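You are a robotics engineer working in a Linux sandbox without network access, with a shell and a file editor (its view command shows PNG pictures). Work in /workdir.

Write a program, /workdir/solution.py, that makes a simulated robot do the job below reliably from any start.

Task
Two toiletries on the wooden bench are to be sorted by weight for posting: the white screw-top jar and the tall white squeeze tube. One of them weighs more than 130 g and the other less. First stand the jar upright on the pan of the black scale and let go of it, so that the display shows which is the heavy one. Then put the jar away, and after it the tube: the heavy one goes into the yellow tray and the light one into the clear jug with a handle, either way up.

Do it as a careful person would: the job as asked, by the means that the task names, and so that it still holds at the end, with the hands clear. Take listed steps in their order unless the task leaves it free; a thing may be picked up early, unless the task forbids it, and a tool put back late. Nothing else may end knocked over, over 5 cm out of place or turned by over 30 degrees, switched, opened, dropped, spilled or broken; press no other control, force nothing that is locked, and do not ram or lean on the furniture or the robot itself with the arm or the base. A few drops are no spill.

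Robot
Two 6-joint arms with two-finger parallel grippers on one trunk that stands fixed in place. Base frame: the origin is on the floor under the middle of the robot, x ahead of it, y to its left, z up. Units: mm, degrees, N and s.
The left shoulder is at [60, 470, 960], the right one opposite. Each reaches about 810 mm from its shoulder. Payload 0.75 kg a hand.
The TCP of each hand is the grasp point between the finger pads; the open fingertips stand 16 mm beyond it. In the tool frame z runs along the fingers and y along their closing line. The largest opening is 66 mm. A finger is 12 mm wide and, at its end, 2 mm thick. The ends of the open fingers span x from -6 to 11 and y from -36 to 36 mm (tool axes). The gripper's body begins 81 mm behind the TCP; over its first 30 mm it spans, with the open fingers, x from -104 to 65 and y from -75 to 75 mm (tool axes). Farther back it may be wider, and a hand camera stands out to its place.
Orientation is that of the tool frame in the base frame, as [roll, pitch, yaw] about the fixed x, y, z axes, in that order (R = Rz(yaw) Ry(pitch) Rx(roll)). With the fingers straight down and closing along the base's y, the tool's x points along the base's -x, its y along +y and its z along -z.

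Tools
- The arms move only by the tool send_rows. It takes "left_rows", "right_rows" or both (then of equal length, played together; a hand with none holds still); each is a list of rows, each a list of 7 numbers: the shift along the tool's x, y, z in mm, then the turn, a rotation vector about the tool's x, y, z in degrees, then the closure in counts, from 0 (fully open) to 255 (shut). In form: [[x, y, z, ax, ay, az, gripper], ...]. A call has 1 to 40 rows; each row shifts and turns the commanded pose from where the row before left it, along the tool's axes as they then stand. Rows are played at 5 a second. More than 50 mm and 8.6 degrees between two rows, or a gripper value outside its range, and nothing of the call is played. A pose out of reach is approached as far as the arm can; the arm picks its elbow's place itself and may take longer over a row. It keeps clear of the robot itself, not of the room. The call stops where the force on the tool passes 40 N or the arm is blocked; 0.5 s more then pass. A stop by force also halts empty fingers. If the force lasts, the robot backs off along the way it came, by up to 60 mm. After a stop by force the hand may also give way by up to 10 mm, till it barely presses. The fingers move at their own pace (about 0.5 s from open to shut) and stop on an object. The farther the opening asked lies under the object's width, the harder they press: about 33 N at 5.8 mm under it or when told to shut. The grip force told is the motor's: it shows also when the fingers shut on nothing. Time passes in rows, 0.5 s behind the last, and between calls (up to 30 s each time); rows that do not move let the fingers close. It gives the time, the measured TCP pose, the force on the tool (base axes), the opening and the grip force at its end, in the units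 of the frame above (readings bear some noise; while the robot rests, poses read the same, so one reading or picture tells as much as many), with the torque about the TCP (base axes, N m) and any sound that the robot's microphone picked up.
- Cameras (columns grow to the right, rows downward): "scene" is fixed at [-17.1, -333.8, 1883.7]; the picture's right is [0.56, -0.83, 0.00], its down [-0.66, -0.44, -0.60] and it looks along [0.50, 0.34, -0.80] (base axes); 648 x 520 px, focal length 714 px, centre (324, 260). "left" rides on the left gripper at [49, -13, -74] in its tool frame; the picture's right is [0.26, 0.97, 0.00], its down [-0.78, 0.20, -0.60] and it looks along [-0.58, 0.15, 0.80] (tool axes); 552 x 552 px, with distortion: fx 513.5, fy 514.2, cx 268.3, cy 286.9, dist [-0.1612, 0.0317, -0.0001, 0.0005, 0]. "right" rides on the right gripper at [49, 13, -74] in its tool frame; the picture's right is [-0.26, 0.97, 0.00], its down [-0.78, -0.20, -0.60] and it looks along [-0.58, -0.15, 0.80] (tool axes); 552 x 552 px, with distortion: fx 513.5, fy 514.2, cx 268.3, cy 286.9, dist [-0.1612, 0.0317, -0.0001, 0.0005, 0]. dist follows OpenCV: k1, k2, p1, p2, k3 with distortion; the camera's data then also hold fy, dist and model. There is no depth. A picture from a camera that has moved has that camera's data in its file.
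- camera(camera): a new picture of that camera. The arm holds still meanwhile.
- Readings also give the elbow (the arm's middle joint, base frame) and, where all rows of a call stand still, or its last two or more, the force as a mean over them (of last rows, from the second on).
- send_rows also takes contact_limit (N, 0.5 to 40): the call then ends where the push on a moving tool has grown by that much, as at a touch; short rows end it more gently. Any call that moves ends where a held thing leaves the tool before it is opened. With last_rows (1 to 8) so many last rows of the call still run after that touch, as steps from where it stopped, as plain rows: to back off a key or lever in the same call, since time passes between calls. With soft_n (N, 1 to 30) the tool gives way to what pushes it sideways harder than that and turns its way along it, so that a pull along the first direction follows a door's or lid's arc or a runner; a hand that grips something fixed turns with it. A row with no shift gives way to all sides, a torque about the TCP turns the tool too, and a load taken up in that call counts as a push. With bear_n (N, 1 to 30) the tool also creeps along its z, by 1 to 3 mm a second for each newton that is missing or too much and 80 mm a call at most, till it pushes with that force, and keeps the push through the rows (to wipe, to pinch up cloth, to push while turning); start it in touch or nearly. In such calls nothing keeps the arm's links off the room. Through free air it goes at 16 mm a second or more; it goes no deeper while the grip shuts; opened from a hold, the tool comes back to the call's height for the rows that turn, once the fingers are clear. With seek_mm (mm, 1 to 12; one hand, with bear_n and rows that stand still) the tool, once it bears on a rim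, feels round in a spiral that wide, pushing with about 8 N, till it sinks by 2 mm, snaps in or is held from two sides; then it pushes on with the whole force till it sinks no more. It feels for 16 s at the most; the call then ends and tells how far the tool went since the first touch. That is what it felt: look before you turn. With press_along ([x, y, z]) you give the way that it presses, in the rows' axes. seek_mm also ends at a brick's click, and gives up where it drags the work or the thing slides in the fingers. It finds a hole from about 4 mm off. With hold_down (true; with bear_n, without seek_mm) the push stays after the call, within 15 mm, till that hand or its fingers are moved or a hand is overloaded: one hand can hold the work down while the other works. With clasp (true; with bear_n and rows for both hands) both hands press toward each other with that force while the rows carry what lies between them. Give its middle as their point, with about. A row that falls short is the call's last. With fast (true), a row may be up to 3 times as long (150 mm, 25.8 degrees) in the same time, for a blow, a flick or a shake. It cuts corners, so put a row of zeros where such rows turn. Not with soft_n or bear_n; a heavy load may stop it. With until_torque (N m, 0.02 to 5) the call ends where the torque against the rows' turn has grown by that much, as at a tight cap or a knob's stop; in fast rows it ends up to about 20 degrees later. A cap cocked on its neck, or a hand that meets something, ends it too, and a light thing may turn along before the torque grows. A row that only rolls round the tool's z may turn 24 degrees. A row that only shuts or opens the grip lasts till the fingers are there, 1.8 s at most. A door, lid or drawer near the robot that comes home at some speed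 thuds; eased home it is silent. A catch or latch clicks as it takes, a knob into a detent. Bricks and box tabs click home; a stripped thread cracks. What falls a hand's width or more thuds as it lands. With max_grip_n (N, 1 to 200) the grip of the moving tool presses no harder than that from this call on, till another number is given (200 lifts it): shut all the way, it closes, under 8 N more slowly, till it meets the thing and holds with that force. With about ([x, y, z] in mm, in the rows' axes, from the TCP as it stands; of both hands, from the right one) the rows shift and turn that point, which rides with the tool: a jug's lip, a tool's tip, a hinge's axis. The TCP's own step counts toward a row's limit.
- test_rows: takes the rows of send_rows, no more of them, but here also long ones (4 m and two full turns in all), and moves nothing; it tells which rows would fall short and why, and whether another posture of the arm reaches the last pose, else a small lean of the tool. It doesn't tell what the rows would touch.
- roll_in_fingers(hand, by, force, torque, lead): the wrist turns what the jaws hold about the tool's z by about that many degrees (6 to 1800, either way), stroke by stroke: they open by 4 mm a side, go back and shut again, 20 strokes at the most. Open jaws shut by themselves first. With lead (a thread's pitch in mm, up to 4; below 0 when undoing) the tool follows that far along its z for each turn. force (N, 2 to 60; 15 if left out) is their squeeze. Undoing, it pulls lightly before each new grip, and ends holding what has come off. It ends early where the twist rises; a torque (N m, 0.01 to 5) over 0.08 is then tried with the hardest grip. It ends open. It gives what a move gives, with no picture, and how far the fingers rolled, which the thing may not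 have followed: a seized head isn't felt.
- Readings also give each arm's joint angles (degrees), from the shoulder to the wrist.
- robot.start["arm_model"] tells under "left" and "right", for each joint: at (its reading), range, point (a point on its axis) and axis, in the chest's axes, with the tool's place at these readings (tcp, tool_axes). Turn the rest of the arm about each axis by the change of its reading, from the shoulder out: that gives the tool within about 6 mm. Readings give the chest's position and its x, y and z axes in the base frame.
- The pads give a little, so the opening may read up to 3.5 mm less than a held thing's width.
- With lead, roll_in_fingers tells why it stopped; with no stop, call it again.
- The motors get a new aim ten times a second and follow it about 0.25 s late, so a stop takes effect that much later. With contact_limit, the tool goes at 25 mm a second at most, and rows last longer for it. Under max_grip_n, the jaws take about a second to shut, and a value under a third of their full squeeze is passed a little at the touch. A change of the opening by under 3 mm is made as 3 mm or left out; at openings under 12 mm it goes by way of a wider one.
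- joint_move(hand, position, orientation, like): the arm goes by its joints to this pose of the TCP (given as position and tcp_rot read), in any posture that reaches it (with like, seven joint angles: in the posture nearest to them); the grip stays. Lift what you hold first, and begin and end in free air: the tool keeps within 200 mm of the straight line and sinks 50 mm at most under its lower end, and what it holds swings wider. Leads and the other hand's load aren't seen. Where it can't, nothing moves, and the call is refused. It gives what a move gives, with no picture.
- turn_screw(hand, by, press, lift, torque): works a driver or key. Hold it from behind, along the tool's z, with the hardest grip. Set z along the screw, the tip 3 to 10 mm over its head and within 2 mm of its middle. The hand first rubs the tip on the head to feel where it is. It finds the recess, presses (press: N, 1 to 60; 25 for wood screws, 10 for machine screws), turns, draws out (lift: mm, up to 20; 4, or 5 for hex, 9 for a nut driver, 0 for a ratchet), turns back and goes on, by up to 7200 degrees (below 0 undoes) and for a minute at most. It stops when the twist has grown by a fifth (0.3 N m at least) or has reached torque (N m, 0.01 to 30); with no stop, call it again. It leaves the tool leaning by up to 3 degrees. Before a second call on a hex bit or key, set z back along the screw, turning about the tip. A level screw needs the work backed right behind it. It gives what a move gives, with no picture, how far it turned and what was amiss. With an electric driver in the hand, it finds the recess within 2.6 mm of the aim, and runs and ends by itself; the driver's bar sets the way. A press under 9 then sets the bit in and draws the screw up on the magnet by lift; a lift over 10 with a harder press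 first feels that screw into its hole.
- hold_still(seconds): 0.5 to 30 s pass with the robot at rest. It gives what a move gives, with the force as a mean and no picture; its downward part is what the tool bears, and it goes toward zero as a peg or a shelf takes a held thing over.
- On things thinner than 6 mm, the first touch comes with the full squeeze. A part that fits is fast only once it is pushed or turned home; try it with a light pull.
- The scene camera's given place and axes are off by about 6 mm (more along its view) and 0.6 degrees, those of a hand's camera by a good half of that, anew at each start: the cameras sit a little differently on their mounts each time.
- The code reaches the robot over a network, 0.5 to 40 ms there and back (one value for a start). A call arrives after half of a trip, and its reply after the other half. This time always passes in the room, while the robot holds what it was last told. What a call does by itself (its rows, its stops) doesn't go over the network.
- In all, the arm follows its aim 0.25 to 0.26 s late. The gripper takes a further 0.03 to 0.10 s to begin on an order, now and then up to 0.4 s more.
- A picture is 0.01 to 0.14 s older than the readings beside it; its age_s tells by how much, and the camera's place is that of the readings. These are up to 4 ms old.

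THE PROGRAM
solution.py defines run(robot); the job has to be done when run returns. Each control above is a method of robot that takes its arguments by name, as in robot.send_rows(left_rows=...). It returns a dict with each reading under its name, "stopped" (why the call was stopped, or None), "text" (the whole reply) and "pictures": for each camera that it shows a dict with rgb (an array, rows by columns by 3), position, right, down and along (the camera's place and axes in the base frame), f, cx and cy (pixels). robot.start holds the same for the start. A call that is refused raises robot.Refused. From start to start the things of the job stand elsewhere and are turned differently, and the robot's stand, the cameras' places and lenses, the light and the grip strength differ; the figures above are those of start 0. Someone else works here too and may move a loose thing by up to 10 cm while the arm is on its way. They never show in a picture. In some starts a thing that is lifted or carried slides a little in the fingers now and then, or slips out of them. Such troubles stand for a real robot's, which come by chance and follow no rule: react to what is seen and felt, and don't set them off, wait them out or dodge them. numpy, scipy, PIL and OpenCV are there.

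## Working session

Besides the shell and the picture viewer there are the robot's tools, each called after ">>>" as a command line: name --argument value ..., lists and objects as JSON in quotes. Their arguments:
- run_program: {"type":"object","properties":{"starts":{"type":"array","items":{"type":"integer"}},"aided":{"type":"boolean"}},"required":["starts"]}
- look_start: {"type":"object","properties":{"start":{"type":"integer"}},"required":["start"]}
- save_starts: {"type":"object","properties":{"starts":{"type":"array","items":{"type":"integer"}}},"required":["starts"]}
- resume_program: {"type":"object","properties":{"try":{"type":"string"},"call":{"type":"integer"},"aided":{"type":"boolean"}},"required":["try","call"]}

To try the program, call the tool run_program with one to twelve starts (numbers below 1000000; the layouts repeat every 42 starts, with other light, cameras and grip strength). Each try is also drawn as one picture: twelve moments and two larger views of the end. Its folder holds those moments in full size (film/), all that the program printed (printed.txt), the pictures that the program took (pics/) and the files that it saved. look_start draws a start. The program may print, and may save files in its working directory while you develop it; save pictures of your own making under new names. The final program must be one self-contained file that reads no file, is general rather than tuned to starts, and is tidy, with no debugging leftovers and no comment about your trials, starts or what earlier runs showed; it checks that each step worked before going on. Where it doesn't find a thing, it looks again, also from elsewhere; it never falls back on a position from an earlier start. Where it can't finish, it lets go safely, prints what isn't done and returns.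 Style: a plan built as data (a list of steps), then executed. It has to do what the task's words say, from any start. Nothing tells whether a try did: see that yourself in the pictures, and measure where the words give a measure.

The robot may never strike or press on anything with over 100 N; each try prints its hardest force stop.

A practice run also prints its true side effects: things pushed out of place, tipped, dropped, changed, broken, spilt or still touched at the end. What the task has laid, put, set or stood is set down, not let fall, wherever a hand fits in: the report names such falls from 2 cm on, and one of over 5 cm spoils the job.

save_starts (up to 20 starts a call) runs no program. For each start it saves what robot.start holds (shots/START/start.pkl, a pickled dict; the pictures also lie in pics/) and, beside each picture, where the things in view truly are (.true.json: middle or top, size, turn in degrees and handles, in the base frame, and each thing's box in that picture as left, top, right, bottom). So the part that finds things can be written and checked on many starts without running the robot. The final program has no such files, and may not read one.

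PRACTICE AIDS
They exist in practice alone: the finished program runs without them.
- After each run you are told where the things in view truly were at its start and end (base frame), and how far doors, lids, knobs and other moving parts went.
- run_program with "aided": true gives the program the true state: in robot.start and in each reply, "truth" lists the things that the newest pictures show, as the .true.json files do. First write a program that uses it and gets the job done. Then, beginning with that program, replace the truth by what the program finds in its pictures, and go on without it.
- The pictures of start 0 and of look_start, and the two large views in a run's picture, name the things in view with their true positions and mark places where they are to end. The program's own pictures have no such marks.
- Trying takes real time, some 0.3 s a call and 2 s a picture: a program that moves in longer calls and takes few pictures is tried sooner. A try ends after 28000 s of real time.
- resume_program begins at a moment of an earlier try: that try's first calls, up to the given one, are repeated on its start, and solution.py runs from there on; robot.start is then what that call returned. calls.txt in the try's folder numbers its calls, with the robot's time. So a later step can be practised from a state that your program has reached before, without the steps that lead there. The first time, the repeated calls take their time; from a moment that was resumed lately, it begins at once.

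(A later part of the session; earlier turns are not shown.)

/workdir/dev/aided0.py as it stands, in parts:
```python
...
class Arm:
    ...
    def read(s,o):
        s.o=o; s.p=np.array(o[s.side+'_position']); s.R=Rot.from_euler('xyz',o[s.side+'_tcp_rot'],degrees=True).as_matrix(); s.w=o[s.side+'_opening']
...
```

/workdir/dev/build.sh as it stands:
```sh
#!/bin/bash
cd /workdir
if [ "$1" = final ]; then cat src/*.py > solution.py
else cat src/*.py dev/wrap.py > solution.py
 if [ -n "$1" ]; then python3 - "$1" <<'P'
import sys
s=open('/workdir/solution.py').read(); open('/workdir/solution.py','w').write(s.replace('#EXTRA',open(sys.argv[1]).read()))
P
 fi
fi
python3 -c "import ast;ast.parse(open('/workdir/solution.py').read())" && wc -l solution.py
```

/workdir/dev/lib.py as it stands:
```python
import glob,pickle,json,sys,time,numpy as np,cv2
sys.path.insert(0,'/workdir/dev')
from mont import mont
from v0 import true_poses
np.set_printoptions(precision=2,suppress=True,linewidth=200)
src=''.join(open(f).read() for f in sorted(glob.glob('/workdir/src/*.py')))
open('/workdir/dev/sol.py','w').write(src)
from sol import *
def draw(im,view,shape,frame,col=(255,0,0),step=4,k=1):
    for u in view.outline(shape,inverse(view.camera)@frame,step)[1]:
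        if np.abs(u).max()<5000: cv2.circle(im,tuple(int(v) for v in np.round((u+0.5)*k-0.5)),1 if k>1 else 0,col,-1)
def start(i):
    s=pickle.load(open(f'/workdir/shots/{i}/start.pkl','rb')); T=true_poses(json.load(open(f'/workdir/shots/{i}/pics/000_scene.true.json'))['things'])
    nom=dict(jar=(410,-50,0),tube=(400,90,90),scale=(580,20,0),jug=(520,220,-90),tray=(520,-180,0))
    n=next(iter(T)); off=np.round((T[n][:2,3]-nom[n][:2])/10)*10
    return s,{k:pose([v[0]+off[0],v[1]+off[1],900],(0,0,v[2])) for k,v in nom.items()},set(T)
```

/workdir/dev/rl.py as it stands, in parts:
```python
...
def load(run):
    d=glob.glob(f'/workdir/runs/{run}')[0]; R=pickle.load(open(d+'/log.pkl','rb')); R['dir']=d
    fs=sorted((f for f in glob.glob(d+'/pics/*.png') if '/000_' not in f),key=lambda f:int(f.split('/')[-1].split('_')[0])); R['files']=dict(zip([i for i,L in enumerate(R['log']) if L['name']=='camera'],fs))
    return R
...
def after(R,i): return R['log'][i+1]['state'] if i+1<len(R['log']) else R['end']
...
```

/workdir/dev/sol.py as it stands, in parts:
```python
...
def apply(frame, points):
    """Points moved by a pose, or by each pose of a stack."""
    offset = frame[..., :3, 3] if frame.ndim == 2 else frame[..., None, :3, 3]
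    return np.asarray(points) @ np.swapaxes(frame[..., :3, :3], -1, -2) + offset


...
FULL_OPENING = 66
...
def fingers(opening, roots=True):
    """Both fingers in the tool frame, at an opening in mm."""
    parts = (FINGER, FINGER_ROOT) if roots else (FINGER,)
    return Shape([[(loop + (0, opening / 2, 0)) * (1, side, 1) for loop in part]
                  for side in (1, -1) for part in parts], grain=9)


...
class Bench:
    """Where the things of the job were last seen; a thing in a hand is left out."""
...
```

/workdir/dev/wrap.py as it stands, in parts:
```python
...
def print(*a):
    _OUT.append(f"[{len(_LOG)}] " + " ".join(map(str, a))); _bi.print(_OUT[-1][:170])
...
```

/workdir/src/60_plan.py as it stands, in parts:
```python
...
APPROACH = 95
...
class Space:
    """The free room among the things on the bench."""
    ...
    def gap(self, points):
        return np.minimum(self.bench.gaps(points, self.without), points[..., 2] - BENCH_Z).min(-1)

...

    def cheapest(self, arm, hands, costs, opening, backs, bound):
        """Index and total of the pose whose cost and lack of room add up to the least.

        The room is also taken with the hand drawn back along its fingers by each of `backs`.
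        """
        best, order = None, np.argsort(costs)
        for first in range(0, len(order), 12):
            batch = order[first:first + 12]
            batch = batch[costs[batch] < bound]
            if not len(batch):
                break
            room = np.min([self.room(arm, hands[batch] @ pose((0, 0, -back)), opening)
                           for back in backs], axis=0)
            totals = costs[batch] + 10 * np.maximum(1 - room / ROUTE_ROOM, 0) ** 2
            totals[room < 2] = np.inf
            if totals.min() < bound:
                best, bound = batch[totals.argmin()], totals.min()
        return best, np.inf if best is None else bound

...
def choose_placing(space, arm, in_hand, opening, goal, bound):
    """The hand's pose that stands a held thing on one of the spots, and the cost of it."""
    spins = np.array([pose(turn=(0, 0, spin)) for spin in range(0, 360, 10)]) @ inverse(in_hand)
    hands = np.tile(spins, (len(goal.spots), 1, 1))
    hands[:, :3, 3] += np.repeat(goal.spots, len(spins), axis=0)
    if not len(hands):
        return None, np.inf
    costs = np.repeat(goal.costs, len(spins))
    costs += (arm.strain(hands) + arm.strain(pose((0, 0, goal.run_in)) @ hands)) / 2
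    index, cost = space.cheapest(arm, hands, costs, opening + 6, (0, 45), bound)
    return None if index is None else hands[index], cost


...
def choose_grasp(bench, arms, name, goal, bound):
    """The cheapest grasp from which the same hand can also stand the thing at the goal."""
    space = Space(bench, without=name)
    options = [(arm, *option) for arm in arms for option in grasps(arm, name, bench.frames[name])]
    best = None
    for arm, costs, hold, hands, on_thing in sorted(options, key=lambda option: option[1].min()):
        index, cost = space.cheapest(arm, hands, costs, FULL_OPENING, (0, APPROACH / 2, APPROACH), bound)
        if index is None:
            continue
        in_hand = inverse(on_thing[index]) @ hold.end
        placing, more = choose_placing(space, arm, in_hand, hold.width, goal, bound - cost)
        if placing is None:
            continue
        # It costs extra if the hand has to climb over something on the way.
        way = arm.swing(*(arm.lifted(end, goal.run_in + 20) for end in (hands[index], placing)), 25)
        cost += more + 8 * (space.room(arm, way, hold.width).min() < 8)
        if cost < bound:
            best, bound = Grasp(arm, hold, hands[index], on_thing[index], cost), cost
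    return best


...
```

View /workdir/dev/m1.png

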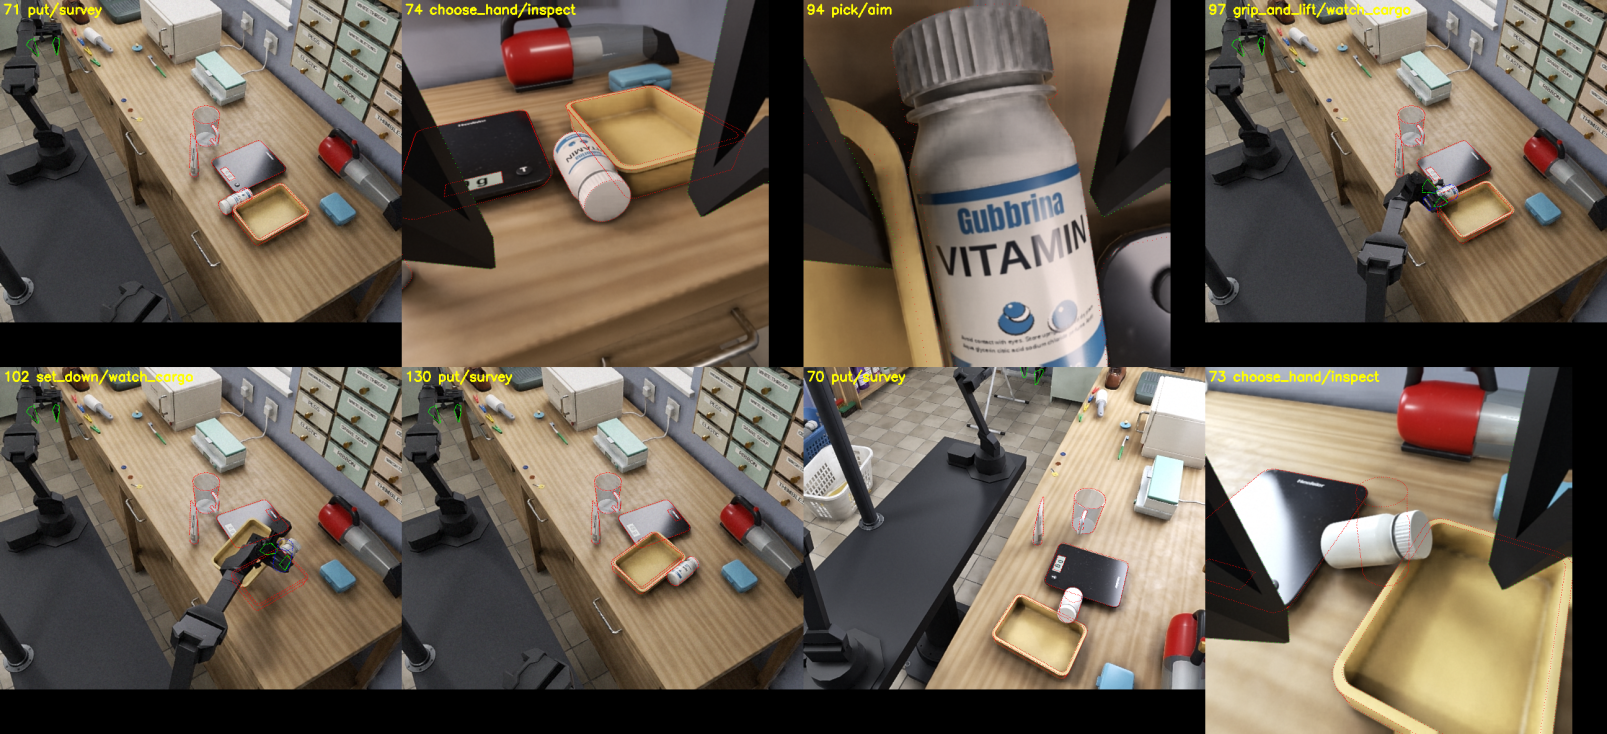

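```bash
cd /workdir/runs && ls | sed 's/_.*//' | uniq -c | tr '\n' ' '; echo; grep -H "Setback" 01[4-79]_*/printed.txt | cut -c1-150; grep -l -i "left the tool\|thud" */printed.txt | head; cd ../dev; python3 - <<'E'
import glob,pickle
for f in sorted(glob.glob('/workdir/runs/0*/log.pkl')):
    r=f.split('/')[-2]
    if r[:3] in('018','020','021'): continue
    try: R=pickle.load(open(f,'rb'))
    except Exception as e: continue
    if 'log' not in R: continue
    for i,L in enumerate(R['log']):
        o=L['reply']; t=o.get('text','')
        if o.get('stopped') and 'force' not in str(o['stopped']) or 'thud' in t: print(r,i+1,o.get('stopped'),[l for l in t.splitlines() if 'thud' in l][:1])
E
```

```text
      1 004       6 005       1 006       1 007       4 008       8 009       8 010       2 011       6 012       5 013       4 014       3 015       3 016      12 017       4 018      12 019       6 020       6 021 
014_start20/printed.txt:[22] Setback at 'stand the jar on the scale': test drop
014_start20/printed.txt:[26] Setback at 'stand the jar on the scale': no hand can get at the jar
014_start20/printed.txt:[27] Setback at 'stand the jar on the scale': no hand can get at the jar
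014_start20/printed.txt:[28] Setback at 'stand the jar on the scale': no hand can get at the jar
014_start20/printed.txt:[29] Setback at 'stand the jar on the scale': no hand can get at the jar
014_start20/printed.txt:[30] Setback at 'stand the jar on the scale': no hand can get at the jar
014_start20/printed.txt:[31] Setback at 'stand the jar on the scale': no hand can get at the jar
014_start20/printed.txt:[32] Setback at 'stand the jar on the scale': no hand can get at the jar
014_start21/printed.txt:[23] Setback at 'stand the jar on the scale': test drop
014_start22/printed.txt:[28] Setback at 'stand the jar on the scale': test drop
014_start22/printed.txt:[33] Setback at 'stand the jar on the scale': no hand can get at the jar
014_start22/printed.txt:[34] Setback at 'stand the jar on the scale': no hand can get at the jar
014_start22/printed.txt:[35] Setback at 'stand the jar on the scale': no hand can get at the jar
014_start22/printed.txt:[36] Setback at 'stand the jar on the scale': no hand can get at the jar
014_start22/printed.txt:[37] Setback at 'stand the jar on the scale': no hand can get at the jar
014_start22/printed.txt:[38] Setback at 'stand the jar on the scale': no hand can get at the jar
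014_start22/printed.txt:[39] Setback at 'stand the jar on the scale': no hand can get at the jar
014_start26/printed.txt:[22] Setback at 'stand the jar on the scale': test drop
015_start20/printed.txt:[22] Setback at 'stand the jar on the scale': test drop
015_start20/printed.txt:[32] Setback at 'stand the jar on the scale': no hand can get at the jar
015_start20/printed.txt:[42] Setback at 'stand the jar on the scale': the jar is not for the right hand after all
015_start20/printed.txt:[47] Setback at 'stand the jar on the scale': no hand can get at the jar
015_start20/printed.txt:[60] Setback at 'stand the jar on the scale': the jar is not in front of the hand
015_start20/printed.txt:[65] Setback at 'stand the jar on the scale': no hand can get at the jar
015_start20/printed.txt:[69] Setback at 'stand the jar on the scale': no hand can get at the jar
015_start20/printed.txt:[79] Setback at 'stand the jar on the scale': the jar is not for the right hand after all
015_start22/printed.txt:[22] Setback at 'stand the jar on the scale': test drop
015_start22/printed.txt:[74] Setback at 'stand the jar on the scale': the left arm stopped in row 4 (left hand): the held thing left the tool; the com
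015_start22/printed.txt:[93] Setback at 'stand the jar on the scale': there is no place in reach for the jar
015_start22/printed.txt:[96] Setback at 'stand the jar on the scale': there is no place in reach for the jar
015_start22/printed.txt:[99] Setback at 'stand the jar on the scale': there is no place in reach for the jar
015_start22/printed.txt:[102] Setback at 'stand the jar on the scale': there is no place in reach for the jar
015_start22/printed.txt:[105] Setback at 'stand the jar on the scale': there is no place in reach for the jar
015_start22/printed.txt:[108] Setback at 'stand the jar on the scale': there is no place in reach for the jar
015_start22/printed.txt:[111] Setback at letting go: there is no place in reach for the jar
015_start22/printed.txt:[114] Setback at letting go: there is no place in reach for the jar
015_start22/printed.txt:[117] Setback at letting go: there is no place in reach for the jar
015_start26/printed.txt:[22] Setback at 'stand the jar on the scale': test drop
015_start26/printed.txt:[30] Setback at 'stand the jar on the scale': the jar is not for the right hand after all
015_start26/printed.txt:[196] Setback at 'stand the jar on the scale': the jar does not stay where it is put
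015_start26/printed.txt:[358] Setback at 'stand the jar on the scale': the jar does not stay where it is put
015_start26/printed.txt:[450] Setback at 'stand the jar on the scale': the tube slid in the fingers
015_start26/printed.txt:[619] Setback at 'stand the jar on the scale': the jar does not stay where it is put
015_start26/printed.txt:[785] Setback at 'stand the jar on the scale': the jar does not stay where it is put
015_start26/printed.txt:[951] Setback at 'stand the jar on the scale': the jar does not stay where it is put
016_start21/printed.txt:[22] Setback at 'tube': test drop
016_start21/printed.txt:[31] Setback at 'tube': something on the bench was moved
016_start21/printed.txt:[36] Setback at 'tube': the tube is not for the left hand after all
016_start21/printed.txt:[41] Setback at 'tube': the tube is not for the left hand after all
016_start21/printed.txt:[48] Setback at 'tube': something on the bench was moved
016_start21/printed.txt:[116] Setback at 'tube': no hand can get at the tube
016_start21/printed.txt:[117] Setback at 'tube': no hand can get at the tube
016_start21/printed.txt:[118] Setback at 'tube': no hand can get at the tube
016_start22/printed.txt:[22] Setback at 'tube': test drop
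016_start22/printed.txt:[27] Setback at 'tube': no hand can get at the tube
016_start22/printed.txt:[28] Setback at 'tube': no hand can get at the tube
016_start22/printed.txt:[29] Setback at 'tube': no hand can get at the tube
016_start22/printed.txt:[30] Setback at 'tube': no hand can get at the tube
016_start22/printed.txt:[31] Setback at 'tube': no hand can get at the tube
016_start22/printed.txt:[32] Setback at 'tube': no hand can get at the tube
016_start22/printed.txt:[33] Setback at 'tube': no hand can get at the tube
016_start24/printed.txt:[24] Setback at 'tube': test drop
016_start24/printed.txt:[40] Setback at 'tube': the left arm finds no free way
016_start24/printed.txt:[65] Setback at 'tube': nothing bears the tube
016_start24/printed.txt:[90] Setback at 'tube': nothing bears the tube
017_start36/printed.txt:[70] Setback at 'put the jar away': the jar slid in the fingers
019_start39/printed.txt:[24] Setback at 'stand the jar on the scale': the jar slid in the fingers
019_start48/printed.txt:[25] Setback at 'stand the jar on the scale': the jar slid in the fingers
019_start49/printed.txt:[25] Setback at 'stand the jar on the scale': the jar slid in the fingers
019_start49/printed.txt:[127] Setback at 'put the tube away': the tube slid in the fingers
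010_start8/printed.txt
015_start22/printed.txt
020_start50/printed.txt
010_start8 68 stopped in row 6 (right hand): the held thing left the tool; the commanded pose is now the measured one []
012_start20 99 None ['heard: thud']
012_start21 97 None ['heard: thud']
012_start22 108 None ['heard: thud']
012_start23 47 None ['heard: thud']
012_start23 48 None ['heard: thud, thud, thud']
012_start24 95 None ['heard: thud, thud']
012_start24 96 None ['heard: thud, thud']
015_start20 21 None ['heard: thud']
015_start22 74 stopped in row 4 (left hand): the held thing left the tool; the commanded pose is now the measured one []
```

```bash
cd /workdir/dev && cat ../runs/010_start8/printed.txt | cut -c1-170 | tail -8; python3 rl.py 010_start8 b 58 76 | cut -c1-150
```

```text
[46] The jar weighs 161 g.
[67] Setback at 'put the jar away': the right arm stopped in row 3 (right hand): the force on the tool passed its limit at 40 N (the readings are from after the stop); th
[68] Setback at 'put the jar away': the right arm stopped in row 6 (right hand): the held thing left the tool; the commanded pose is now the measured one
[100] Setback at 'put the jar away': the right arm finds no free way
[164] Done: the jar is in the tray, the tube is in the jug
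58 r put/pick/go_straight/follow 1 t99 [ 580  -20 1030] F23 w65.9 
59 right [ 581.  -18. 1031.] 
60 r put/pick/go_straight/follow 5 t101 [ 610    7 1013] F31 w65.9 
61 r put/pick/go_straight/follow 1 t101 [ 612    8 1012] F32 w65.9 
62 right [ 612.    8. 1013.] 
63 r pick/grip_and_lift/grip/set_opening 2 t103 [ 612    7 1012] F4 w41.1 
64 r pick/grip_and_lift/go_straight/follow 4 t104 [ 613    8 1043] F26 w41.1 
65 scene  
66 right [ 614.    7. 1044.] tr 0 0.23 0.25 [ 0. -1.  2.] 
67 r put/set_down/travel/follow 15 t106 [ 613   -4 1042] F29 w41.1 stopped in row 3 (right hand): the force on the tool passed its limit at 40 N (the 
68 r go_straight/follow 6 t108 [ 603  -13 1106] F17 w0.0 stopped in row 6 (right hand): the held thing left the tool; the commanded pose is now the me
69 r set_opening 2 t109 [ 603  -13 1105] F15 w65.9 
70 r withdraw/go_straight/follow 9 t112 [ 536  -69 1177] F24 w65.9 
71 r survey/park/travel/follow 31 t118 [ 169 -702 1142] F15 w65.9 
72 scene  
73 r put/pick/travel/follow 26 t125 [ 443  -97 1080] F25 w65.9 
74 scene  
75 right [ 443.  -94. 1081.] 
76 r put/pick/travel/follow 10 t128 [ 558  -47 1056] F5 w65.9 
```

```bash
cd /workdir && python3 - <<'E'
def sub(f,a,b):
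    s=open(f).read(); assert s.count(a)==1,(f,a,s.count(a)); open(f,'w').write(s.replace(a,b))
f='src/60_plan.py'
sub(f,'''    def cheapest(self, arm, hands, costs, opening, backs, bound):
        """Index and total of the pose whose cost and lack of room add up to the least.

        The room is also taken with the hand drawn back along its fingers by each of `backs`.
        """''','''    def cheapest(self, arm, hands, costs, stages, bound):
        """Index and total of the pose whose cost and lack of room add up to the least.

        The room is taken at each stage: an opening, with the hand so far back along its fingers.
        """''')
sub(f,'''                           for back in backs], axis=0)''','''                           for opening, back in stages], axis=0)''')
sub(f,'''space.cheapest(arm, hands, costs, opening + 6, (0, 45), bound)''','''space.cheapest(arm, hands, costs, ((opening + 6, 0), (opening + 6, 45)), bound)''')
sub(f,'''        index, cost = space.cheapest(arm, hands, costs, FULL_OPENING, (0, APPROACH / 2, APPROACH), bound)
''','''        stages = [*product((FULL_OPENING,), (APPROACH, APPROACH / 2, 0)), (hold.width, 0)]
        index, cost = space.cheapest(arm, hands, costs, stages, bound)
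''')
E
dev/build.sh && cd dev && python3 - <<'E'
from rl import *
R=load('021_start50'); st=after(R,73); b=Bench(); b.frames=st['frames']; A=after(R,93)['arms']['right']
sp=Space(b,'jar')
for o in (66,58,50): print(o, sp.gap(apply(A['hand'],fingers(o).skin)))
E
python3 p3.py 0 40
```

```text
1818 solution.py
66 4.242640495300293
58 3.0
50 0.0
40 ok 39
2 True (0, 50) scale [60. 22.] ['jl86c14', 'jl86c17', 'tl126c1'] 31 [] 0 6
12 False (50, 50) scale [ 56. -20.] ['jl86c31'] 30 ["'put the jar away': no hand can get at the jar"] 2 5
31 True (50, 50) tube [-23. -47.] ['jr52c20', 'jr86c14', 'tl126c2'] 30 [] 0 7
```

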